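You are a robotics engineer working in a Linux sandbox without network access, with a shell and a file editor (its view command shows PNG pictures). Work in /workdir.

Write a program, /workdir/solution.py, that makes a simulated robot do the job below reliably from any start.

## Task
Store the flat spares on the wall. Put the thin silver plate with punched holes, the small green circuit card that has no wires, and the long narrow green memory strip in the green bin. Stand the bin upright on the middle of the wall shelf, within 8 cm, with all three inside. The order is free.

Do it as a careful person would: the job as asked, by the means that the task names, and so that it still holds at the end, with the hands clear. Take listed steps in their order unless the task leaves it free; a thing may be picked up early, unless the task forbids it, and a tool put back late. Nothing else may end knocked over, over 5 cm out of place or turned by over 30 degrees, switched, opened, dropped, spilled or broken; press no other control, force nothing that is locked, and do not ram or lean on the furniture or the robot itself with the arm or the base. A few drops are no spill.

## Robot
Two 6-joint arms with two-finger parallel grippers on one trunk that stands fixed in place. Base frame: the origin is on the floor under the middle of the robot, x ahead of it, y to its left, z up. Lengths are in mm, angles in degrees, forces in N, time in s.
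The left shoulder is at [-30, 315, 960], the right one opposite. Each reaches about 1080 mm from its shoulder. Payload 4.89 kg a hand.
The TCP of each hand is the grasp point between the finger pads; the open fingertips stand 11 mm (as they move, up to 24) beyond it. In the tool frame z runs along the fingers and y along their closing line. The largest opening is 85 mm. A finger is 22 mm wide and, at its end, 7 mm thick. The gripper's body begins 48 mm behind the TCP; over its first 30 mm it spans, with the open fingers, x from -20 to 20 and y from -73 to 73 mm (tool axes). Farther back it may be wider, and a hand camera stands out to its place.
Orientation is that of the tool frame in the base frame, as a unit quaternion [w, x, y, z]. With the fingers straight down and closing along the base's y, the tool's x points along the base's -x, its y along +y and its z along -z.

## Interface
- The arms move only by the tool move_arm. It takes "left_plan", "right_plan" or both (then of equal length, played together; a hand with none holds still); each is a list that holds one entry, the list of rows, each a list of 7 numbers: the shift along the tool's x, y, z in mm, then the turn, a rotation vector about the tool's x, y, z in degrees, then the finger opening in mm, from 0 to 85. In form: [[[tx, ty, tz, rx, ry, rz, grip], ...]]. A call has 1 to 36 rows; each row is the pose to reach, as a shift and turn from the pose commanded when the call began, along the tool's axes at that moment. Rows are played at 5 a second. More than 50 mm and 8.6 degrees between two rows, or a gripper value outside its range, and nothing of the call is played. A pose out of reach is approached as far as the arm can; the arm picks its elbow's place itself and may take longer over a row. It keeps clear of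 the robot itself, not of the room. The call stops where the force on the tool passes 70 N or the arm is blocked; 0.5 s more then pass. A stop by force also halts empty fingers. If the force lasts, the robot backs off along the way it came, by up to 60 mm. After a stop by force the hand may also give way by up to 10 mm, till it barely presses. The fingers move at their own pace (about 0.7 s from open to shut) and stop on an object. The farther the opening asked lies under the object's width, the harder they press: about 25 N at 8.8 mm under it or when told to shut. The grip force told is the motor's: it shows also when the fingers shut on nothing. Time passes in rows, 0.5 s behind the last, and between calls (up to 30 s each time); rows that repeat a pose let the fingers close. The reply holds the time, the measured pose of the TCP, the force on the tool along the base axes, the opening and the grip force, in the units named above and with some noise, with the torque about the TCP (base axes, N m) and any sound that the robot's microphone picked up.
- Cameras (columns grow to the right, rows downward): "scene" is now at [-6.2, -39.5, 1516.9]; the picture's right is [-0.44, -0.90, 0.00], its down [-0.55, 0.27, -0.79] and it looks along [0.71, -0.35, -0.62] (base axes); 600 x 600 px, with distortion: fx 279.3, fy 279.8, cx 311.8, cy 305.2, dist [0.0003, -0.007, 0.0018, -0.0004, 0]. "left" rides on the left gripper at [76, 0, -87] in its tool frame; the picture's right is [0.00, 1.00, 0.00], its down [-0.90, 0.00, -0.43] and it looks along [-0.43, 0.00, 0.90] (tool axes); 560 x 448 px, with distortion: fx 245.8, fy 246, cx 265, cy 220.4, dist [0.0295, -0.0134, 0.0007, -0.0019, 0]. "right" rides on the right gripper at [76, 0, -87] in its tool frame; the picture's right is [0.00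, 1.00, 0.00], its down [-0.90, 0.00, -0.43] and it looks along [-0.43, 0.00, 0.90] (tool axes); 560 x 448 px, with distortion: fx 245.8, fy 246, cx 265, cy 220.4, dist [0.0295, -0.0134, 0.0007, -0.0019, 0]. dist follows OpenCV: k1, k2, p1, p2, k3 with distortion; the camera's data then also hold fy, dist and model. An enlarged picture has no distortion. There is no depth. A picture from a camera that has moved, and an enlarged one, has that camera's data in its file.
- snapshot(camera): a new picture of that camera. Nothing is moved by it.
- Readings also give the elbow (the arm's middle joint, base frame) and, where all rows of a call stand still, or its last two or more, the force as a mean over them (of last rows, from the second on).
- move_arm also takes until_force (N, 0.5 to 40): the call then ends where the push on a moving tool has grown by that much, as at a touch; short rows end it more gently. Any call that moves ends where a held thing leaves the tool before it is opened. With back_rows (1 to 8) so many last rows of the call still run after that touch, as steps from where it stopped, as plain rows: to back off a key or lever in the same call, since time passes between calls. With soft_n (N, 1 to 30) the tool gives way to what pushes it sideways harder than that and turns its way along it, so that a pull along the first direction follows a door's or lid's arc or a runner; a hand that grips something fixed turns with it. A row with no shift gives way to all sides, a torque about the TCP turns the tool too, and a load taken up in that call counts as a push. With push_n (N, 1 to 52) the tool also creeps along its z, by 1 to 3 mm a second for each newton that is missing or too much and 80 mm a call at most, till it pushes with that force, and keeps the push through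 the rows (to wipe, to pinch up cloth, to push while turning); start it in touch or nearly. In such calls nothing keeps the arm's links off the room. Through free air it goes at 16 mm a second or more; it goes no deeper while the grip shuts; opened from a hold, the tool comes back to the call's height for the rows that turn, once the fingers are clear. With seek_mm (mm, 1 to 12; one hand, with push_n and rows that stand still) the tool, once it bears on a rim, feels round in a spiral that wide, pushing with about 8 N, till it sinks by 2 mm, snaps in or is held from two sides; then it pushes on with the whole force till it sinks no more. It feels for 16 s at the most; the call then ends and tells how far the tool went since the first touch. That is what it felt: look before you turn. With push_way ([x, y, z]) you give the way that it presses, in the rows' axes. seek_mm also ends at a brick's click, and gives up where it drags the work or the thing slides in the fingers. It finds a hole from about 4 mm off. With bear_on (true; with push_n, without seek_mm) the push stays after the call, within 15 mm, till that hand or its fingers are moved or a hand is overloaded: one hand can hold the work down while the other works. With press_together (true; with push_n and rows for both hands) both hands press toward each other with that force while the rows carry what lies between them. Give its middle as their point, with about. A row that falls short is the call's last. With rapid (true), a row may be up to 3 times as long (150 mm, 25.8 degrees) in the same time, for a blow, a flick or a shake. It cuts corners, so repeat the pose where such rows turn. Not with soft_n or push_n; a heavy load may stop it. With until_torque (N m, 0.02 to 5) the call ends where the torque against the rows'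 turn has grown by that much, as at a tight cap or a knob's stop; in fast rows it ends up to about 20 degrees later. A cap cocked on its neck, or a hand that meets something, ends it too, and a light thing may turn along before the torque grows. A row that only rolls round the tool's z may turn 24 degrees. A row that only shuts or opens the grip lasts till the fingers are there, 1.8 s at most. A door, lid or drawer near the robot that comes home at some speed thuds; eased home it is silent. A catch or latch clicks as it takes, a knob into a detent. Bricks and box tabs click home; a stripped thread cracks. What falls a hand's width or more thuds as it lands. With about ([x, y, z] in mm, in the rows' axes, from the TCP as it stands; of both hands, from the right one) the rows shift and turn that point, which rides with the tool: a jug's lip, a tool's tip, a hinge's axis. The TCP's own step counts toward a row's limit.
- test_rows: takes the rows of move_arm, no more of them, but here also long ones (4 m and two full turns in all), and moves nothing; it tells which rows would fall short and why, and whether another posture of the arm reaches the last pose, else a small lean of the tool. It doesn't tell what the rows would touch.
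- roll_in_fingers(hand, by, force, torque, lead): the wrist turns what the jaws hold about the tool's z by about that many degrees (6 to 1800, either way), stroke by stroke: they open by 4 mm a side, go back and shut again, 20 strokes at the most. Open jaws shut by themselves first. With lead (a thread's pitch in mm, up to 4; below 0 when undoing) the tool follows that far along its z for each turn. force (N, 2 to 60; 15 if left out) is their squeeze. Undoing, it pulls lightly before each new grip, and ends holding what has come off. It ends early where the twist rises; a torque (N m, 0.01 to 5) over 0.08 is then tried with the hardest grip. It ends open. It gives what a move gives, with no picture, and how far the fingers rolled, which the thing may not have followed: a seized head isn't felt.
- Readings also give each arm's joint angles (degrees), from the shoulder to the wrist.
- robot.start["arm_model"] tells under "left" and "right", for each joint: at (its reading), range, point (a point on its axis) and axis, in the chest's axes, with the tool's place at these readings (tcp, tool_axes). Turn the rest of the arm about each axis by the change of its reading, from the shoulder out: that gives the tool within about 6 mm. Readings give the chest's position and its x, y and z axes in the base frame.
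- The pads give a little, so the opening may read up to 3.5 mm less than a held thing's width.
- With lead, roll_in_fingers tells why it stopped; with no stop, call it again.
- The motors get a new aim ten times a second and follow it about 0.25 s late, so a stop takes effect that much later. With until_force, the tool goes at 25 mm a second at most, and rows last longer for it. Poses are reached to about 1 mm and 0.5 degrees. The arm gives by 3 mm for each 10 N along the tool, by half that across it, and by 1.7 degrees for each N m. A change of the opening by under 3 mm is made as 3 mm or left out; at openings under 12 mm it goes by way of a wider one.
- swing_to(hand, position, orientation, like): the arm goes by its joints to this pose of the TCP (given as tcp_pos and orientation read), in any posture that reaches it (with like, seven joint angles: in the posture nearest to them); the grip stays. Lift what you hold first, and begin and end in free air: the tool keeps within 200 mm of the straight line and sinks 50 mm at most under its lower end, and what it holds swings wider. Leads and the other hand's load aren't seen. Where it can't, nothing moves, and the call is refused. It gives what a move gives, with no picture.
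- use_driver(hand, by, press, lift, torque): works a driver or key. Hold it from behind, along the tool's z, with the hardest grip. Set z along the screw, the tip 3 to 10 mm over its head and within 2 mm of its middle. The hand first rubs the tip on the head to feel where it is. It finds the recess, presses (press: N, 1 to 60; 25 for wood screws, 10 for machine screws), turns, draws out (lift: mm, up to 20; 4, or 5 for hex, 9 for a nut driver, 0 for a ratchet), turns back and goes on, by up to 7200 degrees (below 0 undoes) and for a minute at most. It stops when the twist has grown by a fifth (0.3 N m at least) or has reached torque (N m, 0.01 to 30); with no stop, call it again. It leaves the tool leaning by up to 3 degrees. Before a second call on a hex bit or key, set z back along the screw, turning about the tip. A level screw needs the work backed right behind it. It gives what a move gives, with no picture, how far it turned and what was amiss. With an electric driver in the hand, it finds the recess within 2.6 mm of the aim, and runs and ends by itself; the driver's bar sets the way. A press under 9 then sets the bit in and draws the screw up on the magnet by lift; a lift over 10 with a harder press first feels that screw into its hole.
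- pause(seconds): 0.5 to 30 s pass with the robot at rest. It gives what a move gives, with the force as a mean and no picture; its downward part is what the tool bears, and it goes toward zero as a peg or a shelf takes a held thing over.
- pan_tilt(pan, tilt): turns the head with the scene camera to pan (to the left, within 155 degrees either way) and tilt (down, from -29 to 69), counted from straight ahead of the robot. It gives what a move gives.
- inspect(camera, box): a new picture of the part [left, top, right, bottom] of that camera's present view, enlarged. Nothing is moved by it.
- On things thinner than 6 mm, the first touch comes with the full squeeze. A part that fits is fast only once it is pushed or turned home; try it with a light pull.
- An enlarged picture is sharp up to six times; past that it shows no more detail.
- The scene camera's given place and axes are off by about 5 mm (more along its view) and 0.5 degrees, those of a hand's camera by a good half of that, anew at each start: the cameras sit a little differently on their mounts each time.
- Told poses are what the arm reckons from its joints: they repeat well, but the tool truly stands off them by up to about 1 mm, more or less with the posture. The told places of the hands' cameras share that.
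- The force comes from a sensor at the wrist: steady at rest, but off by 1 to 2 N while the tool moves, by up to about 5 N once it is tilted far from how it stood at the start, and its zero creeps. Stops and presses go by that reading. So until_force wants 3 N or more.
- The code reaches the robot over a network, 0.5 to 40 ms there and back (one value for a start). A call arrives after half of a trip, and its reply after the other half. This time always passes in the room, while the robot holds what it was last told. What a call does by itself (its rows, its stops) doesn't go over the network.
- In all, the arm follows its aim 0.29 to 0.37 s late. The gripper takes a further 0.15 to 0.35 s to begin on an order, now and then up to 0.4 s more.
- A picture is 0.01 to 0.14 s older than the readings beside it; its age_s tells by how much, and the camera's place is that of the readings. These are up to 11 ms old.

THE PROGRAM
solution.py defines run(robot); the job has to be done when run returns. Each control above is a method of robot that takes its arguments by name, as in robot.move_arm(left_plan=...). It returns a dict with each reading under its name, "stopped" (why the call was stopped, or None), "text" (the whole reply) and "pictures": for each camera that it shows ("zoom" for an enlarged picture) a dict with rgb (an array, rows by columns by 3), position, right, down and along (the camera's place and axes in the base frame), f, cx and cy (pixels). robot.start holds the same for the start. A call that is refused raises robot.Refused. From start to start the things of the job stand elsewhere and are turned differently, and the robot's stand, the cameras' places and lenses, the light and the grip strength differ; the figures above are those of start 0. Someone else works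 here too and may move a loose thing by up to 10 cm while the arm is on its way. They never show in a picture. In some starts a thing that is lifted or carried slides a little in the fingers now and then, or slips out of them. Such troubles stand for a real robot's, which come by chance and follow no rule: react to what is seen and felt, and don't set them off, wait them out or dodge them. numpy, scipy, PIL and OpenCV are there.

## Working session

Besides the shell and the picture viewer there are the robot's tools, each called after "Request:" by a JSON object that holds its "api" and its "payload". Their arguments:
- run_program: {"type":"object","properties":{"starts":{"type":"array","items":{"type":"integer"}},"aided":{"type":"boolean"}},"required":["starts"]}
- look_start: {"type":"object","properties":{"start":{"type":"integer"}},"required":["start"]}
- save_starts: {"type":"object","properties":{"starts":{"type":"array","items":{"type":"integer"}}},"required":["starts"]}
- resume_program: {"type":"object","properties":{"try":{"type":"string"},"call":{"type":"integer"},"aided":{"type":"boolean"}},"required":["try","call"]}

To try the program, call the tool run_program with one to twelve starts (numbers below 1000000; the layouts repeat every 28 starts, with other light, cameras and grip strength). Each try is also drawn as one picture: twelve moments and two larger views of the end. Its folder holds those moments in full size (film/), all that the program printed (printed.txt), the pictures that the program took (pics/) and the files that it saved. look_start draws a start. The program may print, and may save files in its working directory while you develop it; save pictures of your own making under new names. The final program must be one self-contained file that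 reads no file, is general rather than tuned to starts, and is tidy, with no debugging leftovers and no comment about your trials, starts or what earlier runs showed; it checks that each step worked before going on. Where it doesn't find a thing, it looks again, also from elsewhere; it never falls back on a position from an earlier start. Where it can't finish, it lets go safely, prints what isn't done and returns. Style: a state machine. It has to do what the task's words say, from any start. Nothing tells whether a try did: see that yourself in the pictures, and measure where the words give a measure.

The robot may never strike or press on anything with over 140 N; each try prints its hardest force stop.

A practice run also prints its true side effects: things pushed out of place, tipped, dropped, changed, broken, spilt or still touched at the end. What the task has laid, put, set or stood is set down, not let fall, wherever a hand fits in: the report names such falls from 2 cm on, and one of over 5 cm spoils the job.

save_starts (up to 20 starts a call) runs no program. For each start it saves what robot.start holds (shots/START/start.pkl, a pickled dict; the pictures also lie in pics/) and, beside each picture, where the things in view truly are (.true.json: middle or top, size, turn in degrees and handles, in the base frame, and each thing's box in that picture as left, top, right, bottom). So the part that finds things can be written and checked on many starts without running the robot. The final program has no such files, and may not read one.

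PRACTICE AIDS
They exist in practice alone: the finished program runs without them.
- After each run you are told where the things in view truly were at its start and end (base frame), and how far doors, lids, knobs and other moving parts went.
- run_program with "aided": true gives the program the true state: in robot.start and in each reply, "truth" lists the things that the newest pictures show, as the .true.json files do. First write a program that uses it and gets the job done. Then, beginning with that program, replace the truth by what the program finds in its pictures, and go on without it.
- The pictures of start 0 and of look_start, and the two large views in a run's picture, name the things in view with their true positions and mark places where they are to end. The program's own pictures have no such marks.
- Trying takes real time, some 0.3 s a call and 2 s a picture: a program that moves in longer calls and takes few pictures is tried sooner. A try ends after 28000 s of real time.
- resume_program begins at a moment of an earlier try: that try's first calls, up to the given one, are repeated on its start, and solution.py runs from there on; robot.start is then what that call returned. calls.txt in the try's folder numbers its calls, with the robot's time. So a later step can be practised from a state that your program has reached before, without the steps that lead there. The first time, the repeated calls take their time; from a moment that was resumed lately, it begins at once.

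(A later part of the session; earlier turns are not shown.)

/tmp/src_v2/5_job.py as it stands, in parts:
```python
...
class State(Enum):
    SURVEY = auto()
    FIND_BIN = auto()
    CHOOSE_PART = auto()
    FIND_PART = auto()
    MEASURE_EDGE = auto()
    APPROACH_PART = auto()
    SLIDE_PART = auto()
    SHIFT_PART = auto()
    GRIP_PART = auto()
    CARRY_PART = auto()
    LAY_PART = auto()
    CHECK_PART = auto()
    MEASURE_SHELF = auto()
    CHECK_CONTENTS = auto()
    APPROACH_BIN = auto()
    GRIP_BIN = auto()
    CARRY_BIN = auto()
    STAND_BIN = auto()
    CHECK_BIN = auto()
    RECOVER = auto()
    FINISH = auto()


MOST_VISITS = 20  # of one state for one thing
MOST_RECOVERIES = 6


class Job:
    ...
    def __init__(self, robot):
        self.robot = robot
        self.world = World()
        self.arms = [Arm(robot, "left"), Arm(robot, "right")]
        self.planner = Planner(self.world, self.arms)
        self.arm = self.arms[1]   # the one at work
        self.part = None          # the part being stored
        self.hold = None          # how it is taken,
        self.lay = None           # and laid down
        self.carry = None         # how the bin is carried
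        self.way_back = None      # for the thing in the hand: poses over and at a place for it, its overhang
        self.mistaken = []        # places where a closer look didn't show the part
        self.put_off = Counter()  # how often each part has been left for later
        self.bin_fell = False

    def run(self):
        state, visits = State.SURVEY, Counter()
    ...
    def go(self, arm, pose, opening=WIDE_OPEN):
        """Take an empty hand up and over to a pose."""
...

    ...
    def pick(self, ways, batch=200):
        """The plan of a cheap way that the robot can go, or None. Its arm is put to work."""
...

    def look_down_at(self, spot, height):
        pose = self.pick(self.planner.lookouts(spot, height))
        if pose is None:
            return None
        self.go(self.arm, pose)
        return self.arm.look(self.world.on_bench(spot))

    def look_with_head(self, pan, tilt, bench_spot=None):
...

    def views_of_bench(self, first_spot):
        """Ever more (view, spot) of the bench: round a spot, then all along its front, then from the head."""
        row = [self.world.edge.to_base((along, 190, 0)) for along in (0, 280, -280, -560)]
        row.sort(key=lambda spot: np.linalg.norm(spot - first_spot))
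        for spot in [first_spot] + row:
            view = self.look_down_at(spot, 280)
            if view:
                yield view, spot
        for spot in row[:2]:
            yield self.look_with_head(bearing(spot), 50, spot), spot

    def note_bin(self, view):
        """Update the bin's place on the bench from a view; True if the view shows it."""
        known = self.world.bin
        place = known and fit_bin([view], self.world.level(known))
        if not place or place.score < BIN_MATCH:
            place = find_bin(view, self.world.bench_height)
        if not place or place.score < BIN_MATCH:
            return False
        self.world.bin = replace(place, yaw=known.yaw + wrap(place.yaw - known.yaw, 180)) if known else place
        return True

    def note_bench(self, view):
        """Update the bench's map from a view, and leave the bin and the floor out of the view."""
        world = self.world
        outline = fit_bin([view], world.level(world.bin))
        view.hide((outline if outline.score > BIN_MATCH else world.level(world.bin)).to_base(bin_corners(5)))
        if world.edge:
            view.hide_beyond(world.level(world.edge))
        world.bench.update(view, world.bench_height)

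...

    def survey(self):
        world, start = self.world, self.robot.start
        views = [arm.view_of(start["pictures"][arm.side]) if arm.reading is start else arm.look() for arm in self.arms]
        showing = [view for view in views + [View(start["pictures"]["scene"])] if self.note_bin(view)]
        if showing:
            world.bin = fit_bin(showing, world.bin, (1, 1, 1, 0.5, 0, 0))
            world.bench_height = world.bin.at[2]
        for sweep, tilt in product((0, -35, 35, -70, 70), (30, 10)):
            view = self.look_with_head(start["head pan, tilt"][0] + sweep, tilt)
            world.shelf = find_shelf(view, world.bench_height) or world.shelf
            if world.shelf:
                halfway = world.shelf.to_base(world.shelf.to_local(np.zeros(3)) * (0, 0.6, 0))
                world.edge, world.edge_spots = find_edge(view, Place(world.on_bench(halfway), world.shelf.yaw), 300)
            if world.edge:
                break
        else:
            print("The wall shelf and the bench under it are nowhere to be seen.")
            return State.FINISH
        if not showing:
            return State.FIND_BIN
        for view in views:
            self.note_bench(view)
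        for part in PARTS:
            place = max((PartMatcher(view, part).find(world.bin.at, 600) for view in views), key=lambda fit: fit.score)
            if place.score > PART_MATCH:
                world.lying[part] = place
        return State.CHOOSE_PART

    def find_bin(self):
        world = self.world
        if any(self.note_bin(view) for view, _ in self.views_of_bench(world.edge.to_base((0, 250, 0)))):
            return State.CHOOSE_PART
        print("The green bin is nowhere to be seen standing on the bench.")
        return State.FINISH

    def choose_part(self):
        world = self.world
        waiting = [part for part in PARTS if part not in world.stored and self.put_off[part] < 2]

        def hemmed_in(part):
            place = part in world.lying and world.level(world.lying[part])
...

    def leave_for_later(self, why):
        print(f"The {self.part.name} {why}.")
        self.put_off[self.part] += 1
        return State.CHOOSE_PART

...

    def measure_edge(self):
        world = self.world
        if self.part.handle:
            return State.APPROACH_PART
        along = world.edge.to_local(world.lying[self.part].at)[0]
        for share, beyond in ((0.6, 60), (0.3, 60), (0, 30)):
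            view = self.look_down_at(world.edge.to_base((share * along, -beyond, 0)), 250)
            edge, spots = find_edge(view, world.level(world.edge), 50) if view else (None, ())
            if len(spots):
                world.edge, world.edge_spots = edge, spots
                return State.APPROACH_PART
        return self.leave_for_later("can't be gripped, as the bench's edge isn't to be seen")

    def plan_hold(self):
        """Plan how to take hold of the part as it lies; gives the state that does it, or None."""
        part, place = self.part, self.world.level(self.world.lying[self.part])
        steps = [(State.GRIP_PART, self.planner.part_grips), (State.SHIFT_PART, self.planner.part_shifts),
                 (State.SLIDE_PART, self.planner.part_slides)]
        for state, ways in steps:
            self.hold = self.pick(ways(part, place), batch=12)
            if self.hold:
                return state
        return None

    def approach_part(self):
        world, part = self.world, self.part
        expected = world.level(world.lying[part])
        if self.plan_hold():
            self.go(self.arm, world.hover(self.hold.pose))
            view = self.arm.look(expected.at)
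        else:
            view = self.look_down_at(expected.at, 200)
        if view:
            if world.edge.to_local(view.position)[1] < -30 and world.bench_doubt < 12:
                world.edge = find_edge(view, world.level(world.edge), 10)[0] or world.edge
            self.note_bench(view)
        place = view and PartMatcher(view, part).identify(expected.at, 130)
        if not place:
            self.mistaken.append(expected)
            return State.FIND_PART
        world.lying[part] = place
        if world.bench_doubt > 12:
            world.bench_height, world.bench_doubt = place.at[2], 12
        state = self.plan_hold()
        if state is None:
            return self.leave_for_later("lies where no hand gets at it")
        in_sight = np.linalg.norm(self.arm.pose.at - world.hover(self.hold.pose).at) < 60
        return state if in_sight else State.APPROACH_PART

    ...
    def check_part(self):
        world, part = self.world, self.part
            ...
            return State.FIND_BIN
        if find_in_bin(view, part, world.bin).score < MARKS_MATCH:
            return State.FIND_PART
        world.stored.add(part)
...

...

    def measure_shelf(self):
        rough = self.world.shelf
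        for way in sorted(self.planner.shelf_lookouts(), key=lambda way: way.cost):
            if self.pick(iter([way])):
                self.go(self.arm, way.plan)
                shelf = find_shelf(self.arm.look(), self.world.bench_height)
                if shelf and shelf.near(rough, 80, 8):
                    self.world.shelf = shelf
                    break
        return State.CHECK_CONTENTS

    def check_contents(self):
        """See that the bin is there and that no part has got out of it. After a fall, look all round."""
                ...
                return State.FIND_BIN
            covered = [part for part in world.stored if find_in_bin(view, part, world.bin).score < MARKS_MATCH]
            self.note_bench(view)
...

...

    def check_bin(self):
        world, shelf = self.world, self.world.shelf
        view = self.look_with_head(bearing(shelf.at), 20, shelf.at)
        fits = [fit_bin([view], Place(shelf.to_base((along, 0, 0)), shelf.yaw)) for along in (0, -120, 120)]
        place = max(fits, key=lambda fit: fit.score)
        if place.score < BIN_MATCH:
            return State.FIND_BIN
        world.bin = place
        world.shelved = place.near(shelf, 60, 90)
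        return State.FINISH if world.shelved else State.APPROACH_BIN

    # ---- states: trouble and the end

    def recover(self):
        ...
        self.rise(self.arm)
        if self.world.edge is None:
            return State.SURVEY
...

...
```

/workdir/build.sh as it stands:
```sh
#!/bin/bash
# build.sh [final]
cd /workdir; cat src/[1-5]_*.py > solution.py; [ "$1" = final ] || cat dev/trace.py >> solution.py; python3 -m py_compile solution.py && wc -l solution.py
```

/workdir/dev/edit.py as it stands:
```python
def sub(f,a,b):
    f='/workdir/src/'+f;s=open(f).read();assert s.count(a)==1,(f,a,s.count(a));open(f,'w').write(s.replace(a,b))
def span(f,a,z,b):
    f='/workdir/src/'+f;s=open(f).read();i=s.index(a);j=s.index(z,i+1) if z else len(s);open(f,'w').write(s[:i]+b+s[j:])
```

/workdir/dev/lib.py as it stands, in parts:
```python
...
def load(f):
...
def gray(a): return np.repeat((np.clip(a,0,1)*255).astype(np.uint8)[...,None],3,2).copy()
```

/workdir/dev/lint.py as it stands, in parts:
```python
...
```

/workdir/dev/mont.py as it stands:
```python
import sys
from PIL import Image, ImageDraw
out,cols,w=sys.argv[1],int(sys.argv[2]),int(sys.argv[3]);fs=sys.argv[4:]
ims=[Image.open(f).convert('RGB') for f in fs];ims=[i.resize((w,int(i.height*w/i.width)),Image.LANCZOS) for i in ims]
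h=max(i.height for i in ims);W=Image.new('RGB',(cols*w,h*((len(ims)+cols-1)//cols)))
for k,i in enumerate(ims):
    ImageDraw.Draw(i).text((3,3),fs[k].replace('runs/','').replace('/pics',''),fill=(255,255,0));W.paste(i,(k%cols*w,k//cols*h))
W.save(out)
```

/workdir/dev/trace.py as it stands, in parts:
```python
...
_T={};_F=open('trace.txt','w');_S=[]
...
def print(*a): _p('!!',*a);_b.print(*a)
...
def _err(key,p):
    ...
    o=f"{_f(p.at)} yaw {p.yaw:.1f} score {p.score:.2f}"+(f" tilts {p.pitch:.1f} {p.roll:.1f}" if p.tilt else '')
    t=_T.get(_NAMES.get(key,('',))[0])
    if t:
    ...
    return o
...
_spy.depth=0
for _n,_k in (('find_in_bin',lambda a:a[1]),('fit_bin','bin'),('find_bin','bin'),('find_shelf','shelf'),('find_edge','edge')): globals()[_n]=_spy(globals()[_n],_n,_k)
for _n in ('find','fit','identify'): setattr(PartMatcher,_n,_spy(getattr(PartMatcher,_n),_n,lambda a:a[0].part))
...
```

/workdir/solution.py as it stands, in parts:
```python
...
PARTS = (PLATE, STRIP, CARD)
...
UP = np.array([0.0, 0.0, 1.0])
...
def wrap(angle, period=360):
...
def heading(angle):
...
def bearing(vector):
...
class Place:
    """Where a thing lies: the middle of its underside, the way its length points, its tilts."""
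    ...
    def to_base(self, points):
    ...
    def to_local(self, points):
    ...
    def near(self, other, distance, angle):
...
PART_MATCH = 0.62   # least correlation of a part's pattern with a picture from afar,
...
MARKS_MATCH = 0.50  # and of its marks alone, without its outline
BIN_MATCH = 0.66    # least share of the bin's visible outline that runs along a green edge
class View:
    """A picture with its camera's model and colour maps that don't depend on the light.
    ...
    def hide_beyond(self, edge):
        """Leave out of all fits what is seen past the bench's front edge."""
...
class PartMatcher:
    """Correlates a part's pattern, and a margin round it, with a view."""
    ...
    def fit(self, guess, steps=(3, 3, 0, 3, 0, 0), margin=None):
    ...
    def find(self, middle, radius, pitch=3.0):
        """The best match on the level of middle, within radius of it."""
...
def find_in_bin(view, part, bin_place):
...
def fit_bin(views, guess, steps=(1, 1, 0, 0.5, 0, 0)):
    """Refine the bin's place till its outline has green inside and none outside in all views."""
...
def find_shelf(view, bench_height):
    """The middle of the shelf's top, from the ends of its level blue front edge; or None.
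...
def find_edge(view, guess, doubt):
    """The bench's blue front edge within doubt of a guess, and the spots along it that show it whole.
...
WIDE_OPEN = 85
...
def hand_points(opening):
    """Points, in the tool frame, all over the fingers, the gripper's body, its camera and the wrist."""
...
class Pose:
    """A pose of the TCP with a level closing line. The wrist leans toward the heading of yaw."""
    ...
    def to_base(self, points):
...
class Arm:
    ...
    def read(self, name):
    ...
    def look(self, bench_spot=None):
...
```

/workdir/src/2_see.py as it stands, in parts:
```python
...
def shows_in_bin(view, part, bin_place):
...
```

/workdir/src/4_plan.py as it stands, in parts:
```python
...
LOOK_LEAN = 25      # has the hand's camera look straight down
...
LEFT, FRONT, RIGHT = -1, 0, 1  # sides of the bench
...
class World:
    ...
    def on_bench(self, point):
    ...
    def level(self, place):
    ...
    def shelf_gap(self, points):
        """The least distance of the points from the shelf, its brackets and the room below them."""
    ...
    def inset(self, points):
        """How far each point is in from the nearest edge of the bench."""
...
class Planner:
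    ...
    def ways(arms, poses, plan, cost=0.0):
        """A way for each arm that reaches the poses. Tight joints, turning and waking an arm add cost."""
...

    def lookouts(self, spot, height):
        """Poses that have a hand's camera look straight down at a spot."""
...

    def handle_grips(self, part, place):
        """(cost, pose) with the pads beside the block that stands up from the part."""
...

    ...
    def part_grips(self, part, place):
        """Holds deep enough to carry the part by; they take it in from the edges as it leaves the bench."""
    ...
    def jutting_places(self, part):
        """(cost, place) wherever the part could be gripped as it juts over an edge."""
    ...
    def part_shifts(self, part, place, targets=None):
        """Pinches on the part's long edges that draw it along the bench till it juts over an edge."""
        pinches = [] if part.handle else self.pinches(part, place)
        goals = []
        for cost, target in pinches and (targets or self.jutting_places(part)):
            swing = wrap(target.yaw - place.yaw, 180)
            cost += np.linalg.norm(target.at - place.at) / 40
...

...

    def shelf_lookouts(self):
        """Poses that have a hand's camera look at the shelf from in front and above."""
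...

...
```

View /workdir/runs/013_start2/pics/005_scene.png

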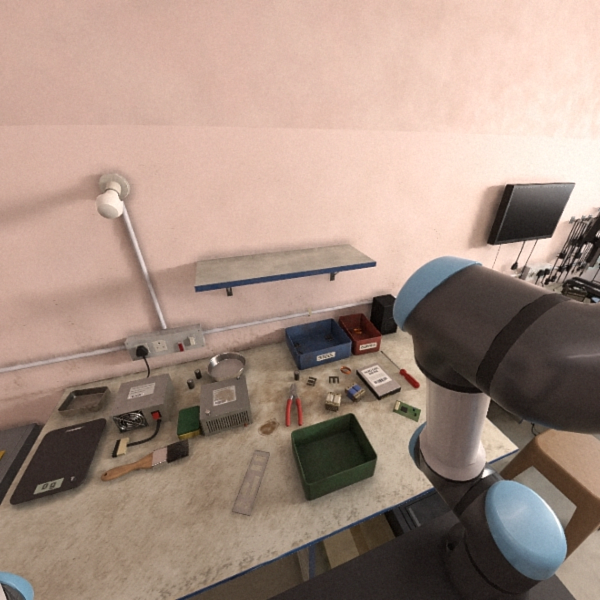

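```bash
cd /workdir && cat > /tmp/e.py <<'E'
exec(open('/workdir/dev/edit.py').read())
P='4_plan.py';J='5_job.py'
span(P,"    def lookouts(","    def handle_grips",'''    def lookouts(self, spot, height, side):
        """Poses that have a hand's camera look straight down at a spot, best on that side of the hand."""
        inward = self.world.shelf.yaw + 90 + 90 * side
        for yaw in range(0, 360, 30):
            pose = Pose(self.world.on_bench(spot) + height * UP + 32 * heading(yaw), yaw, LOOK_LEAN)
            if self.world.shelf_gap(pose.to_base(hand_points(WIDE_OPEN))) > 60:
                yield from self.ways(self.arms, [pose], pose, abs(wrap(yaw - inward)) / 40)

''')
sub(P,'''        goals = []
        for cost, target in pinches and (targets or self.jutting_places(part)):
''','''        if not pinches:
            return
        goals = []
        for cost, target in self.jutting_places(part) if targets is None else targets:
''')
sub(P,'''    def shelf_lookouts(self):''','''    def is_hemmed_in(self, part):
        """Whether the part is known to lie where it can be neither gripped nor drawn to an edge."""
        if part not in self.world.lying:
            return False
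        place = self.world.level(self.world.lying[part])
        return not (any(self.part_grips(part, place)) or any(self.part_shifts(part, place)))

    def shelf_lookouts(self):''')
sub(J,"    MEASURE_EDGE = auto()\n","    MEASURE_EDGE = auto()\n    FIND_BENCH_END = auto()\n")
sub(J,"        self.bin_fell = False\n\n    def run","        self.ends_sought = set()\n        self.bin_fell = False\n\n    def run")
sub(J,'''    def look_down_at(self, spot, height):
        pose = self.pick(self.planner.lookouts(spot, height))''','''    def look_down_at(self, spot, height, side=FRONT):
        pose = self.pick(self.planner.lookouts(spot, height, side))''')
sub(J,"row = [self.world.edge.to_base(","row = [self.world.edges[FRONT].to_base(")
sub(J,'''        if world.edge:
            view.hide_beyond(world.level(world.edge))
''','''        for edge in world.edges.values():
            view.hide_beyond(world.level(edge))
''')
sub(J,'''    def note_bench(self, view):''','''    def note_edges(self, view):
        """Correct the edges whose faces the view shows."""
        world = self.world
        for side, known in world.edges.items():
            seen = known.inset(view.position) < -30 and find_edge(view, world.level(known), 10)
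            if seen:
                world.edges[side] = replace(seen, spots=known.spots)

    def note_bench(self, view):''')
span(J,"    def survey(self):","    def leave_for_later",'''    def survey(self):
        world, start = self.world, self.robot.start
        views = [arm.look() for arm in self.arms]
        showing = [view for view in views + [View(start["pictures"]["scene"])] if self.note_bin(view)]
        if showing:
            world.bin = fit_bin(showing, world.bin, (1, 1, 1, 0.5, 0, 0))
            world.bench_height = world.bin.at[2]
        pan = start["head pan, tilt"][0]
        if not any(self.note_furniture(self.look_with_head(pan + sweep, tilt))
                   for sweep, tilt in product((0, -35, 35, -70, 70), (30, 10))):
            print("The wall shelf and the bench under it are nowhere to be seen.")
            return State.FINISH
        if not showing:
            return State.FIND_BIN
        for view in views:
            self.note_bench(view)
        for part in PARTS:
            fits = [PartMatcher(view, part).find(world.bin.at, 600) for view in views]
            place = max(fits, key=lambda fit: fit.score)
            if place.score > PART_MATCH:
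                world.lying[part] = place
        return State.CHOOSE_PART

    def find_bin(self):
        middle = self.world.edges[FRONT].to_base((0, 200, 0))
        if any(self.note_bin(view) for view, _ in self.views_of_bench(middle)):
            return State.CHOOSE_PART
        print("The green bin is nowhere to be seen standing on the bench.")
        return State.FINISH

    def choose_part(self):
        world = self.world
        waiting = [part for part in PARTS if part not in world.stored and self.put_off[part] < MOST_ROUNDS]
        self.part = min(waiting, key=lambda part: self.put_off[part], default=None)
        world.misses, self.mistaken = [], []
        if self.part is None:
            return State.MEASURE_SHELF
        return State.MEASURE_EDGE if self.part in world.lying else State.FIND_PART

''')
sub(J,'''    def note_bin(self, view):''','''    def note_furniture(self, view):
        """Note the shelf and the bench's front edge from a view of the room; True once both are known."""
        world = self.world
        shelf = world.shelf = find_shelf(view, world.bench_height) or world.shelf
        if shelf:
            halfway = shelf.to_base(shelf.to_local(np.zeros(3)) * (0, 0.6, 0))
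            front = find_edge(view, Place(world.on_bench(halfway), shelf.yaw), 300)
            if front:
                world.edges[FRONT] = front
        return FRONT in world.edges

    def note_bin(self, view):''')
sub(J,"MOST_RECOVERIES = 6\n","MOST_ROUNDS = 3   # of tries at one part\nMOST_RECOVERIES = 6\n")
span(J,"    def measure_edge(self):","    def plan_hold",'''    def measure_edge(self):
        world = self.world
        if self.part.handle:
            return State.APPROACH_PART
        rough = world.level(world.edges[FRONT])
        along = rough.to_local(world.lying[self.part].at)[0]
        for share, beyond in ((0.6, 60), (0.3, 60), (0, 30)):
            view = self.look_down_at(rough.to_base((share * along, -beyond, 0)), 250)
            front = view and find_edge(view, rough, 50)
            if front:
                world.edges[FRONT] = front
                return State.FIND_BENCH_END if self.planner.is_hemmed_in(self.part) else State.APPROACH_PART
        return self.leave_for_later("can't be gripped, as the bench's edge isn't to be seen")

    def find_bench_end(self):
        """The front edge won't serve: look ever farther out for the bench's end on the part's side."""
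        world, front = self.world, self.world.level(self.world.edges[FRONT])
        along = front.to_local(world.lying[self.part].at)[0]
        side = RIGHT if along > 0 else LEFT
        for out in () if side in world.edges else (200, 350, 500):
            spot = front.to_base((along + side * out, 150, 0))
            view = self.look_down_at(spot, 250, side)
            end = view and find_edge(view, Place(spot - side * 120 * heading(front.yaw), front.yaw + 90 * side), 100)
            if end:
                world.edges[side] = end
                break
        return State.APPROACH_PART

''')
sub(J,"        self.ends_sought = set()\n","")
sub(J,'''            if world.edge.to_local(view.position)[1] < -30 and world.bench_doubt < 12:
                world.edge = find_edge(view, world.level(world.edge), 10)[0] or world.edge
''','''            self.note_edges(view)
''')
sub(J,'''        state = self.plan_hold()
        if state is None:''','''        free = [other for other in world.lying if not self.put_off[other] and not self.planner.is_hemmed_in(other)]
        if free and part not in free and not self.put_off[part]:
            return self.leave_for_later("is hemmed in and has to wait")
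        state = self.plan_hold()
        if state is None:''')
sub(J,"        if find_in_bin(view, part, world.bin).score < MARKS_MATCH:\n","        if not shows_in_bin(view, part, world.bin):\n")
sub(J,"if find_in_bin(view, part, world.bin).score < MARKS_MATCH]","if not shows_in_bin(view, part, world.bin)]")
span(J,"    def measure_shelf(self):","    def check_contents",'''    def measure_shelf(self):
        world = self.world
        for view in self.views_of_shelf():
            shelf = find_shelf(view, world.bench_height)
            if shelf and shelf.near(world.shelf, 80, 8):
                world.shelf = shelf
                break
        return State.CHECK_CONTENTS

''')
sub(J,'''    def note_furniture(''','''    def views_of_shelf(self):
        """Ever more views of the shelf: from the hands, then from the head."""
        middle = self.world.shelf.at
        for way in sorted(self.planner.shelf_lookouts(), key=lambda way: way.cost)[:3]:
            if self.pick(iter([way])):
                self.go(self.arm, way.plan)
                yield self.arm.look()
        yield self.look_with_head(bearing(middle), 20)

    def note_furniture(''')
span(J,"    def check_bin(self):","    # ---- states: trouble",'''    def check_bin(self):
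        world, shelf = self.world, self.world.shelf
        for view in self.views_of_shelf():
            fits = [fit_bin([view], Place(shelf.to_base((along, 0, 0)), shelf.yaw)) for along in (0, -120, 120)]
            place = max(fits, key=lambda fit: fit.score)
            if place.score > BIN_MATCH:
                world.bin, world.shelved = place, place.near(shelf, 50, 90)
                return State.FINISH if world.shelved else State.APPROACH_BIN
        return State.FIND_BIN

''')
sub(J,"if self.world.edge is None:","if not self.world.edges:")
E
python3 /tmp/e.py && python3 - <<'E'
s=open('/workdir/dev/trace.py').read()
s=s.replace("(('find_in_bin',lambda a:a[1]),","(").replace("    t=_T.get(_NAMES","    if hasattr(p,'spots'): o+=f' spots {p.spots[0]}..{p.spots[-1]} ({len(p.spots)})'\n    t=_T.get(_NAMES")
open('/workdir/dev/trace.py','w').write(s)
E
./build.sh final && python3 dev/lint.py solution.py; ./build.sh
```

```text
1539 solution.py
long []
1604 solution.py
```

```bash
cd /workdir && python3 - <<'E'
exec(open('/workdir/dev/edit.py').read())
span('5_job.py',"        free = [other for","        state = self.plan_hold()","")
E
./build.sh
```

```text
1601 solution.py
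```

Request:
{"api": "run_program", "payload": {"starts": [1,2,16,0], "aided": true}}

```text
start 1: the program ran to its end; ended at 303 s after 160 calls; force stops 0; side effects: none; picture: runs/015_start1/film.png
truly, at the start (base frame, mm): port plate middle [401.0, 150.0, 761.0], turned -86.0 degrees; board bin middle [430.0, -170.0, 802.0], turned 0.0 degrees; scrap card middle [334.0, -469.0, 766.0], turned -7.0 degrees; memory module middle [323.0, -369.0, 761.0], turned 143.0 degrees; parts shelf top [900.0, -180.0, 1198.0], turned -90.0 degrees
truly, at the end (base frame, mm): port plate middle [904.0, -173.0, 1203.0], turned 180.0 degrees; board bin middle [902.0, -177.0, 1240.0], turned 0.0 degrees; scrap card middle [906.0, -142.0, 1214.0], turned -92.0 degrees; memory module middle [902.0, -190.0, 1206.0], turned 89.0 degrees
truly, parts that move: supply rocker switch turns from -11 (shut) to 11 (open) degrees: -11 at the start, -11 to -11 on the way, -11 at the end; ctrl key slides from 0 (shut) to 4 (open) mm: -0 at the start, -0 to -0 on the way, -0 at the end; shift key slides from 0 (shut) to 4 (open) mm: -0 at the start, -0 to -0 on the way, -0 at the end; caps key slides from 0 (shut) to 4 (open) mm: -0 at the start, -0 to -0 on the way, -0 at the end; sys key slides from 0 (shut) to 4 (open) mm: -0 at the start, -0 to -0 on the way, -0 at the end; tab key slides from 0 (shut) to 4 (open) mm: -0 at the start, -0 to -0 on the way, -0 at the end; tick key slides from 0 (shut) to 4 (open) mm: -0 at the start, -0 to -0 on the way, -0 at the end; a key slides from 0 (shut) to 4 (open) mm: -0 at the start, -0 to -0 on the way, -0 at the end
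Done: all three spares are in the bin on the shelf.
surv chooP measE apprP shifP apprP gripP carrP layP checP chooP measE findE apprP slidP apprP shifP apprP shifP apprP gripP carrP layP checP chooP measE apprP slidP apprP gripP carrP layP checP chooP measS checC apprB gripB carrB stanB checB fini

start 2: the program ran to its end; ended at 288 s after 183 calls; force stops 4, the hardest at 108 N; side effects: none; picture: runs/015_start2/film.png
truly, at the start (base frame, mm): port plate middle [406.0, 2.0, 761.0], turned -120.0 degrees; board bin middle [380.0, -220.0, 802.0], turned 0.0 degrees; scrap card middle [454.0, -533.0, 766.0], turned -139.0 degrees; memory module middle [406.0, -666.0, 761.0], turned -13.0 degrees; parts shelf top [850.0, -230.0, 1198.0], turned -90.0 degrees
truly, at the end (base frame, mm): port plate middle [377.0, -218.0, 765.0], turned -179.0 degrees; board bin middle [380.0, -220.0, 802.0], turned 0.0 degrees; scrap card middle [383.0, -203.0, 776.0], turned -92.0 degrees; memory module middle [377.0, -227.0, 768.0], turned 91.0 degrees; parts shelf top [850.0, -230.0, 1198.0], turned -90.0 degrees
truly, parts that move: supply rocker switch turns from -11 (shut) to 11 (open) degrees: -11 at the start, -11 to -11 on the way, -11 at the end; ctrl key slides from 0 (shut) to 4 (open) mm: -0 at the start, -0 to -0 on the way, -0 at the end; compact computer power key slides from 0 (shut) to 3 (open) mm: -0 at the start, -0 to -0 on the way, -0 at the end
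MEASURE_SHELF: the right hand didn't get through
MEASURE_SHELF: the right hand didn't get through
FIND_BIN: the right hand didn't get through
MEASURE_SHELF: the right hand didn't get through
FIND_BIN: the right hand didn't get through
MEASURE_SHELF: the right hand didn't get through
FIND_BIN: the right hand didn't get through
Not done: the bin doesn't stand on the middle of the shelf
surv chooP measE apprP shifP apprP apprP shifP apprP gripP carrP layP checP chooP measE findE apprP shifP apprP shifP apprP gripP carrP layP checP chooP measE apprP gripP carrP layP checP chooP measS reco findB chooP measS reco findB reco findB chooP measS reco findB reco findB chooP measS reco findB fini

start 16: the program ran to its end; ended at 407 s after 233 calls; force stops 0; side effects: none; picture: runs/015_start16/film.png
truly, at the start (base frame, mm): port plate middle [380.0, -19.0, 761.0], turned 156.0 degrees; board bin middle [380.0, -220.0, 802.0], turned 0.0 degrees; scrap card middle [273.0, -581.0, 766.0], turned 21.0 degrees; memory module middle [455.0, -475.0, 761.0], turned 123.0 degrees; parts shelf top [850.0, -230.0, 1198.0], turned -90.0 degrees
truly, at the end (base frame, mm): port plate middle [851.0, -237.0, 1203.0], turned 0.0 degrees; board bin middle [848.0, -230.0, 1240.0], turned 0.0 degrees; memory module middle [850.0, -240.0, 1206.0], turned -90.0 degrees
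truly, parts that move: compact computer power key slides from 0 (shut) to 3 (open) mm: -0 at the start, -0 to -0 on the way, -0 at the end
The memory strip slipped out of the fingers.
The circuit card slipped out of the fingers.
The circuit card slipped out of the fingers.
Done: all three spares are in the bin on the shelf.
surv chooP measE apprP shifP apprP gripP carrP layP checP chooP measE findE apprP shifP apprP gripP carrP checP findP measE apprP shifP apprP gripP carrP layP checP chooP measE apprP slidP apprP gripP carrP checP findP measE apprP slidP apprP gripP carrP checP findP measE apprP gripP carrP layP checP chooP measS checC apprB gripB carrB stanB checB fini

start 0: the program ran to its end; ended at 108 s after 254 calls; force stops 0; side effects: none; picture: runs/015_start0/film.png
truly, at the start (base frame, mm): port plate middle [827.0, -63.0, 761.0], turned -88.0 degrees; board bin middle [608.0, -353.0, 802.0], turned -45.0 degrees; scrap card middle [275.0, -555.0, 766.0], turned -130.0 degrees; memory module middle [376.0, -738.0, 761.0], turned 41.0 degrees; parts shelf top [934.0, -693.0, 1198.0], turned -135.0 degrees
truly, at the end (base frame, mm): port plate middle [916.0, -61.0, 761.0], turned -88.0 degrees; board bin middle [608.0, -353.0, 802.0], turned -45.0 degrees; scrap card middle [275.0, -555.0, 766.0], turned -130.0 degrees; memory module middle [376.0, -738.0, 761.0], turned 41.0 degrees; parts shelf top [934.0, -693.0, 1198.0], turned -135.0 degrees
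truly, parts that move: supply rocker switch turns from -11 (shut) to 11 (open) degrees: -11 at the start, -11 to -11 on the way, -11 at the end; supply fan wheel turns from 0 (shut) to 360 (open) degrees: 0 at the start, 0 to 0 on the way, 0 at the end; scrap scale tare button slides from 0 (shut) to 2 (open) mm: -0 at the start, -0 to -0 on the way, -0 at the end
SLIDE_PART: the right hand can't rise
RECOVER: the right hand can't rise
SLIDE_PART: the right hand can't rise
RECOVER: the right hand can't rise
RECOVER: the right hand can't rise
RECOVER: the right hand can't rise
RECOVER: the right hand can't rise
Not done: the silver plate wasn't seen in the bin; the memory strip wasn't seen in the bin; the circuit card wasn't seen in the bin; the bin doesn't stand on the middle of the shelf
surv chooP measE apprP slidP apprP slidP reco reco findB chooP measE apprP slidP reco reco reco reco fini
```

```bash
cd /workdir && grep -n "measure_shelf" runs/015_start2/trace.txt | head -2; awk '/== check_part circuit/{f=1} f' runs/015_start2/trace.txt | head -50 | cut -c1-260
```

```text
219:== measure_shelf  cpu 17
229:== measure_shelf  cpu 17
== check_part circuit card cpu 16
     154 t261.6 r n13 [414.0, -220.0, 959.9] F[0.2, -0.1, 1.1] w85.3/0.1
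     155 snapshot #20
    fit_bin  [378.0, -221.2, 759.9] yaw 90.1 score 0.96 ERR [-2.0, -1.2, -0.1] 0.1 tilt 0
    find circuit card [379.5, -204.6, 765.9] yaw 269.6 score 0.74 ERR [-3.5, -1.6, -0.1] 1.6 tilt 6
    fit circuit card [380.0, -205.4, 776.8] yaw 269.0 score 0.76 ERR [-3.0, -2.4, 10.8] 1.0 tilt 6
== choose_part circuit card cpu 17
== measure_shelf  cpu 17
     test r right hand would fall short: row 17 (row 17: joint 3 at its end (1 is at the shoulder); short by 11.0 mm and 1.0 degrees; no clear posture reaches the
     158 t264.6 r n17 [713.8, -190.8, 1056.5] F[-0.5, -0.7, 0.8] w85.3/0.0 stops so far: 1, the hardest at 70 N stopped in row 10 (right hand): the force on the tool passed its limit at 7
!! MEASURE_SHELF: the right hand didn't get through
== recover  cpu 17
== find_bin  cpu 17
     160 t266.9 r n8 [458.7, -177.1, 1040.7] F[0.9, -0.4, 1.0] w85.3/0.0 stops so far: 1, the hardest at 70 N
     161 snapshot #21
    fit_bin  [377.9, -221.9, 759.9] yaw 89.7 score 0.97 ERR [-2.1, -1.9, -0.1] -0.3 tilt 0
== choose_part  cpu 17
== measure_shelf  cpu 17
     test r right hand would fall short: row 15 (row 15: joint 3 at its end (1 is at the shoulder); short by 15.0 mm and 1.0 degrees; no clear posture reaches the
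     164 t269.8 r n15 [716.9, -167.9, 1081.7] F[-0.8, 0.0, 0.6] w85.3/0.0 stops so far: 2, the hardest at 103 N stopped in row 9 (right hand): the force on the tool passed its limit at 10
!! MEASURE_SHELF: the right hand didn't get through
== recover  cpu 17
== find_bin  cpu 17
     166 t272.1 r n8 [455.1, -177.8, 1046.2] F[0.7, -0.5, 0.8] w85.3/0.1 stops so far: 2, the hardest at 103 N
!! FIND_BIN: the right hand didn't get through
== recover  cpu 17
== find_bin  cpu 17
     168 t273.2 r n2 [458.4, -176.6, 1040.2] F[0.2, -0.3, 1.4] w85.3/0.0 stops so far: 2, the hardest at 103 N
     169 snapshot #22
    fit_bin  [378.3, -221.4, 759.9] yaw 90.0 score 0.97 ERR [-1.7, -1.4, -0.1] 0.0 tilt 0
== choose_part  cpu 17
== measure_shelf  cpu 17
     test r right hand would fall short: row 15 (row 15: joint 3 at its end (1 is at the shoulder); short by 12.0 mm and 1.0 degrees; no clear posture reaches the
     172 t275.6 r n15 [716.5, -169.1, 1083.9] F[-6.6, -2.3, 1.5] w85.3/0.0 stops so far: 3, the hardest at 108 N stopped in row 9 (right hand): the force on the tool passed its limit at 10
!! MEASURE_SHELF: the right hand didn't get through
== recover  cpu 17
== find_bin  cpu 17
     174 t277.9 r n8 [453.8, -177.1, 1056.0] F[1.0, -0.3, 1.2] w85.3/0.1 stops so far: 3, the hardest at 108 N
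!! FIND_BIN: the right hand didn't get through
== recover  cpu 17
== find_bin  cpu 17
     176 t279.0 r n2 [459.2, -176.1, 1040.0] F[0.1, 0.2, 1.6] w85.3/0.0 stops so far: 3, the hardest at 108 N
     177 snapshot #23
    fit_bin  [377.9, -222.2, 759.9] yaw 89.6 score 0.98 ERR [-2.1, -2.2, -0.1] -0.4 tilt 0
== choose_part  cpu 17
== measure_shelf  cpu 17
     test r right hand would fall short: row 15 (row 15: joint 3 at its end (1 is at the shoulder); short by 12.0 mm and 1.0 degrees; no clear posture reaches the
     180 t281.7 r n15 [711.6, -169.1, 1084.4] F[-5.4, -1.6, 1.9] w85.3/0.1 stops so far: 4, the hardest at 108 N stopped in row 9 (right hand): the force on the tool passed its limit at 88
!! MEASURE_SHELF: the right hand didn't get through
== recover  cpu 17
```

```bash
cd /workdir && grep -v '^     test' runs/015_start0/trace.txt | head -70 | cut -c1-240; grep '^     test' runs/015_start0/trace.txt | cut -c1-200 | sort | uniq -c | sort -rn | head -8
```

```text
== survey  cpu 0
     1 snapshot #1
     2 snapshot #2
    find_bin  [615.6, -361.1, 750.0] yaw 44.5 score 0.98 ERR [7.6, -8.1, -10.0] -0.5 tilt 0
    fit_bin  [610.9, -355.9, 750.0] yaw 43.9 score 0.83 ERR [2.9, -2.9, -10.0] -1.1 tilt 0
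    fit_bin  [636.9, -368.3, 750.0] yaw 44.9 score 0.96 ERR [28.9, -15.3, -10.0] -0.1 tilt 0
    fit_bin  [613.4, -355.0, 773.1] yaw 45.3 score 0.68 ERR [5.4, -2.0, 13.1] 0.3 tilt 0
     3 t5.8 l n22 [219.4, 696.3, 1359.3] F[1.0, 0.2, 0.6] w85.3/0.1
     4 t8.4 r n10 [219.5, -697.9, 1360.4] F[0.4, 0.5, -0.6] w85.3/0.0
     5 pan_tilt #2
     6 snapshot #3
    find_shelf  [1146.4, -778.6, 1151.4] yaw -136.1 score 0.00 ERR [212.4, -85.6, -46.6] -1.1 tilt None
    find_edge  [571.9, -182.1, 773.1] yaw -135.5 score 0.53 spots -320..305 (126)
    fit_bin  [611.9, -351.7, 773.1] yaw 45.1 score 0.64 ERR [3.9, 1.3, 13.1] 0.1 tilt 0
    fit_bin  [590.8, -357.5, 773.1] yaw 41.5 score 0.58 ERR [-17.2, -4.5, 13.1] -3.5 tilt 0
    find silver plate [818.6, -64.5, 773.1] yaw 1.8 score 0.70 ERR [-8.4, -1.5, 13.1] -0.2 tilt 0
    find silver plate [1035.5, -321.7, 773.1] yaw 40.6 score 0.51 ERR [208.5, -258.7, 13.1] 38.6 tilt 0
    find memory strip [367.6, -727.4, 773.1] yaw 222.4 score 0.84 ERR [-8.4, 10.6, 13.1] 1.4 tilt 0
    find memory strip [367.9, -728.9, 773.1] yaw 220.4 score 0.76 ERR [-8.1, 9.1, 13.1] -0.6 tilt 0
    find circuit card [276.4, -545.3, 773.1] yaw 229.5 score 0.82 ERR [1.4, 9.7, 13.1] -0.5 tilt 0
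    find circuit card [271.3, -550.5, 773.1] yaw 230.0 score 0.82 ERR [-3.7, 4.5, 13.1] -0.0 tilt 0
== choose_part  cpu 7
== measure_edge silver plate cpu 7
     8 t21.4 r n23 [659.6, -59.5, 1022.6] F[1.5, -0.3, -0.7] w85.3/0.1
     9 snapshot #4
    find_edge  [567.4, -177.5, 773.1] yaw -135.5 score 0.11 spots -320..-85 (48)
== approach_part silver plate cpu 8
     45 t25.5 r n6 [814.9, -58.8, 933.1] F[0.2, -0.2, -1.3] w85.3/0.1
     46 snapshot #5
    fit_bin  [616.6, -349.8, 773.1] yaw 47.1 score 0.42 ERR [8.6, 3.2, 13.1] 2.1 tilt 0
    fit silver plate [828.3, -61.9, 761.1] yaw 1.8 score 0.79 ERR [1.3, 1.1, 1.1] -0.2 tilt 0
    identify silver plate [828.2, -62.0, 761.1] yaw 1.7 score 0.84 ERR [1.2, 1.0, 1.1] -0.3 tilt 0
== slide_part silver plate cpu 11
     82 t29.6 r n2 [825.1, -56.1, 921.1] F[0.1, 0.2, -0.5] w0.0/20.2
     83 t38.1 r n34 [824.7, -56.1, 788.5] F[0.7, 0.0, 1.1] w0.0/15.2 stopped in row 23 (right hand): touch
     84 t41.2 r n12 [859.5, -56.2, 787.8] F[-2.4, 0.4, 7.8] w0.0/14.8
     85 t43.3 r n7 [860.2, -56.4, 917.1] F[-0.2, 0.4, -0.9] w0.0/20.5
== approach_part silver plate cpu 11
     121 t47.0 r n2 [859.3, -56.0, 921.2] F[0.1, 0.1, -0.8] w85.3/0.0
     122 snapshot #6
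    fit_bin  [610.1, -363.3, 761.1] yaw 44.2 score 0.26 ERR [2.1, -10.3, 1.1] -0.8 tilt 0
    fit silver plate [860.2, -61.1, 762.0] yaw 1.8 score 0.79 ERR [1.2, 0.9, 2.0] -0.2 tilt 0
    identify silver plate [860.0, -61.3, 762.0] yaw 1.7 score 0.84 ERR [1.0, 0.7, 2.0] -0.3 tilt 0
== slide_part silver plate cpu 14
     158 t51.1 r n2 [856.1, -55.8, 921.0] F[1.0, 0.1, -0.6] w0.0/18.8
     159 t59.7 r n34 [856.7, -55.6, 788.4] F[0.5, -0.2, 0.5] w0.0/15.1 stopped in row 24 (right hand): touch
     160 t62.8 r n12 [890.9, -55.4, 788.2] F[-2.2, 0.4, 6.8] w0.0/14.6
     161 t64.5 r n7 [889.1, -57.1, 883.0] F[0.9, 0.6, -1.1] w0.0/18.3 right hand out of reach, approached as far as the arm can: row 5 (row 5: jo
     162 t65.4 r n3 [887.8, -57.5, 892.4] F[1.0, 0.1, -0.5] w0.0/18.9 right hand out of reach, approached as far as the arm can: row 1 (row 1: jo
!! SLIDE_PART: the right hand can't rise
== recover silver plate cpu 14
     163 t66.3 r n3 [885.9, -58.1, 898.6] F[0.5, 0.2, -0.4] w0.0/17.9 right hand out of reach, approached as far as the arm can: row 1 (row 1: jo
     164 t67.2 r n2 [885.1, -58.6, 904.4] F[0.3, -0.1, -1.3] w0.0/18.4 right hand out of reach, approached as far as the arm can: row 1 (row 1: jo
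!! RECOVER: the right hand can't rise
== recover silver plate cpu 14
== find_bin silver plate cpu 14
     166 t70.2 r n10 [722.1, -346.7, 1041.2] F[1.1, 0.7, -1.4] w84.8/0.1
     167 snapshot #7
    fit_bin  [609.7, -353.0, 761.1] yaw 45.2 score 0.99 ERR [1.7, 0.0, 1.1] 0.2 tilt 0
== choose_part silver plate cpu 14
== measure_edge silver plate cpu 14
     169 t72.9 r n10 [676.1, -29.6, 1010.6] F[1.8, -0.3, -1.0] w84.8/0.1
     170 snapshot #8
    find_edge  [569.1, -179.3, 761.1] yaw -135.1 score 0.12 spots -320..-120 (41)
== approach_part silver plate cpu 14
     208 t77.2 r n7 [894.6, -56.1, 920.9] F[0.3, -0.2, -0.9] w84.8/0.1
     209 snapshot #9
    fit_bin  [609.7, -353.0, 761.1] yaw 45.2 score 0.00 ERR [1.7, 0.0, 1.1] 0.2 tilt 0
    fit silver plate [892.2, -60.7, 762.4] yaw 1.8 score 0.77 ERR [2.2, 0.3, 2.4] -0.2 tilt 0
    identify silver plate [892.1, -60.9, 762.4] yaw 1.8 score 0.82 ERR [2.1, 0.1, 2.4] -0.2 tilt 0
      7      test r right hand would fall short: row 3, 4, 5 (row 3: joint 3 at its end (1 is at the shoulder); short by 46.0 mm and 16.0 degrees; another posture of the 
      7      test r right hand would fall short: row 2, 3, 4, 5, 6 (row 2: joint 3 at its end (1 is at the shoulder); short by 2.0 mm and 3.0 degrees; another posture of 
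      6      test r right hand would fall short: row 2, 3, 4, 5, 6, 7 (row 2: joint 3 at its end (1 is at the shoulder); short by 2.0 mm and 22.0 degrees; another posture
      6      test r right hand would fall short: row 2, 3, 4, 5, 6 (row 2: joint 3 at its end (1 is at the shoulder); short by 6.0 mm and 1.0 degrees; another posture of 
      6      test r right hand would fall short: row 1, 2, 3, 4, 5, 6 (row 1: joint 3 at its end (1 is at the shoulder); short by 1.0 mm and 16.0 degrees; another posture
      5      test r right hand would fall short: row 3, 4, 5, 6 (row 3: joint 3 at its end (1 is at the shoulder); short by 46.0 mm and 16.0 degrees; another posture of t
      5      test r right hand would fall short: row 2, 3, 4, 5, 6, 7, 8, 9, 10, 11, 12, 13, 14, 17, 18, 19, 20, 21, 22, 23 (row 2: joint 3 at its end (1 is at the should
      5      test r right hand would fall short: row 2, 3, 4, 5, 6, 7, 8, 9, 10, 11, 12, 13, 14, 15, 16, 17, 18, 19, 20, 21, 22, 23 (row 2: joint 3 at its end (1 is at th
```

```bash
cd /workdir && grep -h find_shelf runs/015_*/trace.txt runs/013_*/trace.txt; head -14 runs/015_start2/trace.txt | cut -c1-200; python3 dev/mont.py /tmp/m.png 2 600 runs/015_start2/pics/00[5-7]_scene.png runs/015_start0/pics/00[5-7]_scene.png; ls runs/015_start2/pics/*scene.png
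```

```text
    find_shelf  [1146.4, -778.6, 1151.4] yaw -136.1 score 0.00 ERR [212.4, -85.6, -46.6] -1.1 tilt None
    find_shelf  [894.0, -171.1, 1195.4] yaw -89.1 score 0.00 ERR [-6.0, 8.9, -2.6] 0.9 tilt None
    find_shelf  [907.7, -176.8, 1192.7] yaw -90.1 score 0.00 ERR [7.7, 3.2, -5.3] -0.1 tilt None
    find_shelf  [858.8, -228.2, 1197.5] yaw -90.6 score 0.00 ERR [8.8, 1.8, -0.5] -0.6 tilt None
    find_shelf  [857.3, -230.4, 1198.3] yaw -90.0 score 0.00 ERR [7.3, -0.4, 0.3] -0.0 tilt None
    find_shelf  [1323.3, -156.6, 995.3] yaw -88.7 score 0.00 ERR [473.3, 73.4, -202.7] 1.3 tilt None
    find_shelf  [863.5, -227.6, 1195.4] yaw -90.6 score 0.00 ERR [13.5, 2.4, -2.6] -0.6 tilt None
    find_shelf  [872.1, -220.5, 1198.3] yaw -88.7 score 0.00 ERR [22.1, 9.5, 0.3] 1.3 tilt None
    find_shelf  [853.3, -233.1, 1196.9] yaw -89.8 score 0.00 ERR [3.3, -3.1, -1.1] 0.2 tilt None
== survey  cpu 0
     1 snapshot #1
     2 snapshot #2
    find_bin  [379.1, -220.1, 750.0] yaw 90.2 score 0.93 ERR [-0.9, -0.1, -10.0] 0.2 tilt 0
    fit_bin  [380.1, -220.1, 750.0] yaw 90.0 score 0.97 ERR [0.1, -0.1, -10.0] -0.0 tilt 0
    fit_bin  [398.4, -218.1, 750.0] yaw 90.7 score 0.99 ERR [18.4, 1.9, -10.0] 0.7 tilt 0
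    fit_bin  [380.3, -220.2, 744.8] yaw 90.2 score 0.75 ERR [0.3, -0.2, -15.2] 0.2 tilt 0
     3 t5.8 l n22 [219.7, 696.6, 1360.0] F[0.1, 0.3, 0.2] w85.3/0.1
     4 t8.5 r n10 [219.7, -697.4, 1359.6] F[-0.6, 0.6, 0.1] w85.3/0.1
     5 pan_tilt #2
     6 snapshot #3
    find_shelf  [1323.3, -156.6, 995.3] yaw -88.7 score 0.00 ERR [473.3, 73.4, -202.7] 1.3 tilt None
    find_edge  [242.3, -176.6, 744.8] yaw -89.5 score 0.37 spots -285..220 (102)
    fit_bin  [379.5, -222.2, 744.8] yaw 90.4 score 0.95 ERR [-0.5, -2.2, -15.2] 0.4 tilt 0
runs/015_start2/pics/000_scene.png
runs/015_start2/pics/007_scene.png
```

View /tmp/m.png

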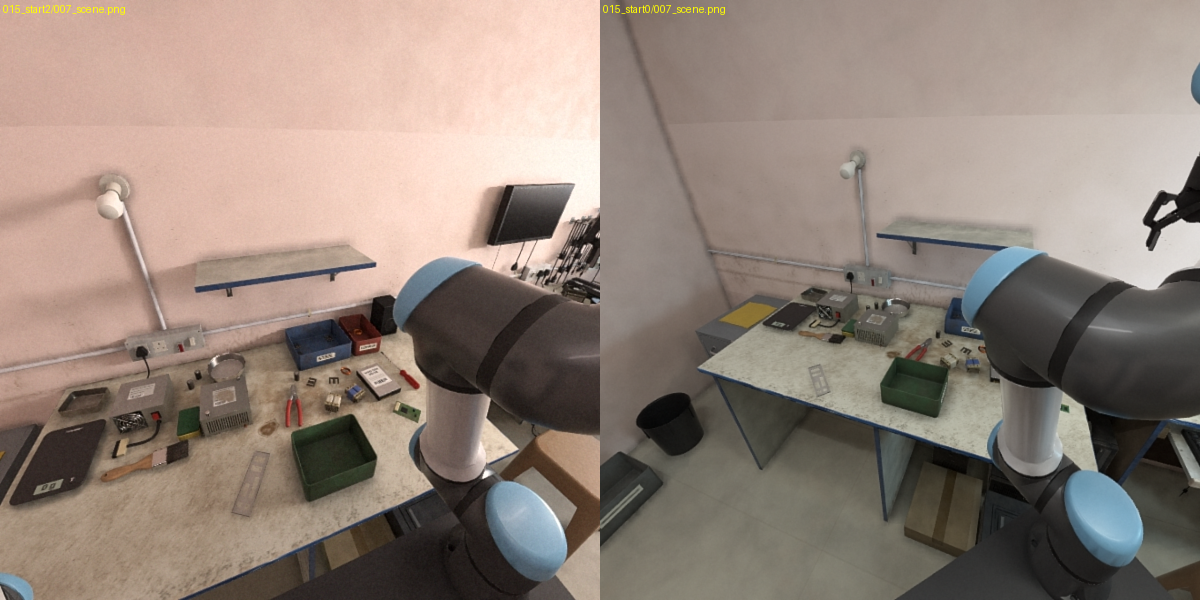

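```bash
cd /workdir && cat > /tmp/a.py <<'E'
exec(open('/workdir/dev/lib.py').read())
rows=[]
for f in ('015_start2/pics/007_scene','013_start2/pics/005_scene','015_start0/pics/007_scene'):
    p=load('/workdir/runs/'+f);v=View(p)
    c=lambda a:cv2.resize(a[200:330,170:450],None,fx=2,fy=2,interpolation=cv2.INTER_NEAREST)
    rows.append(np.hstack([c(p['rgb'][...,::-1]),c(gray(v.blue/1.5)),c(gray(((v.blue>.45)*.5+(v.light<-.5)*.25+((v.blue>.45)&(v.light<-.5))*.25)))]))
cv2.imwrite('/tmp/m.png',np.vstack(rows))
E
python3 /tmp/a.py
```

```text
(no output)
```

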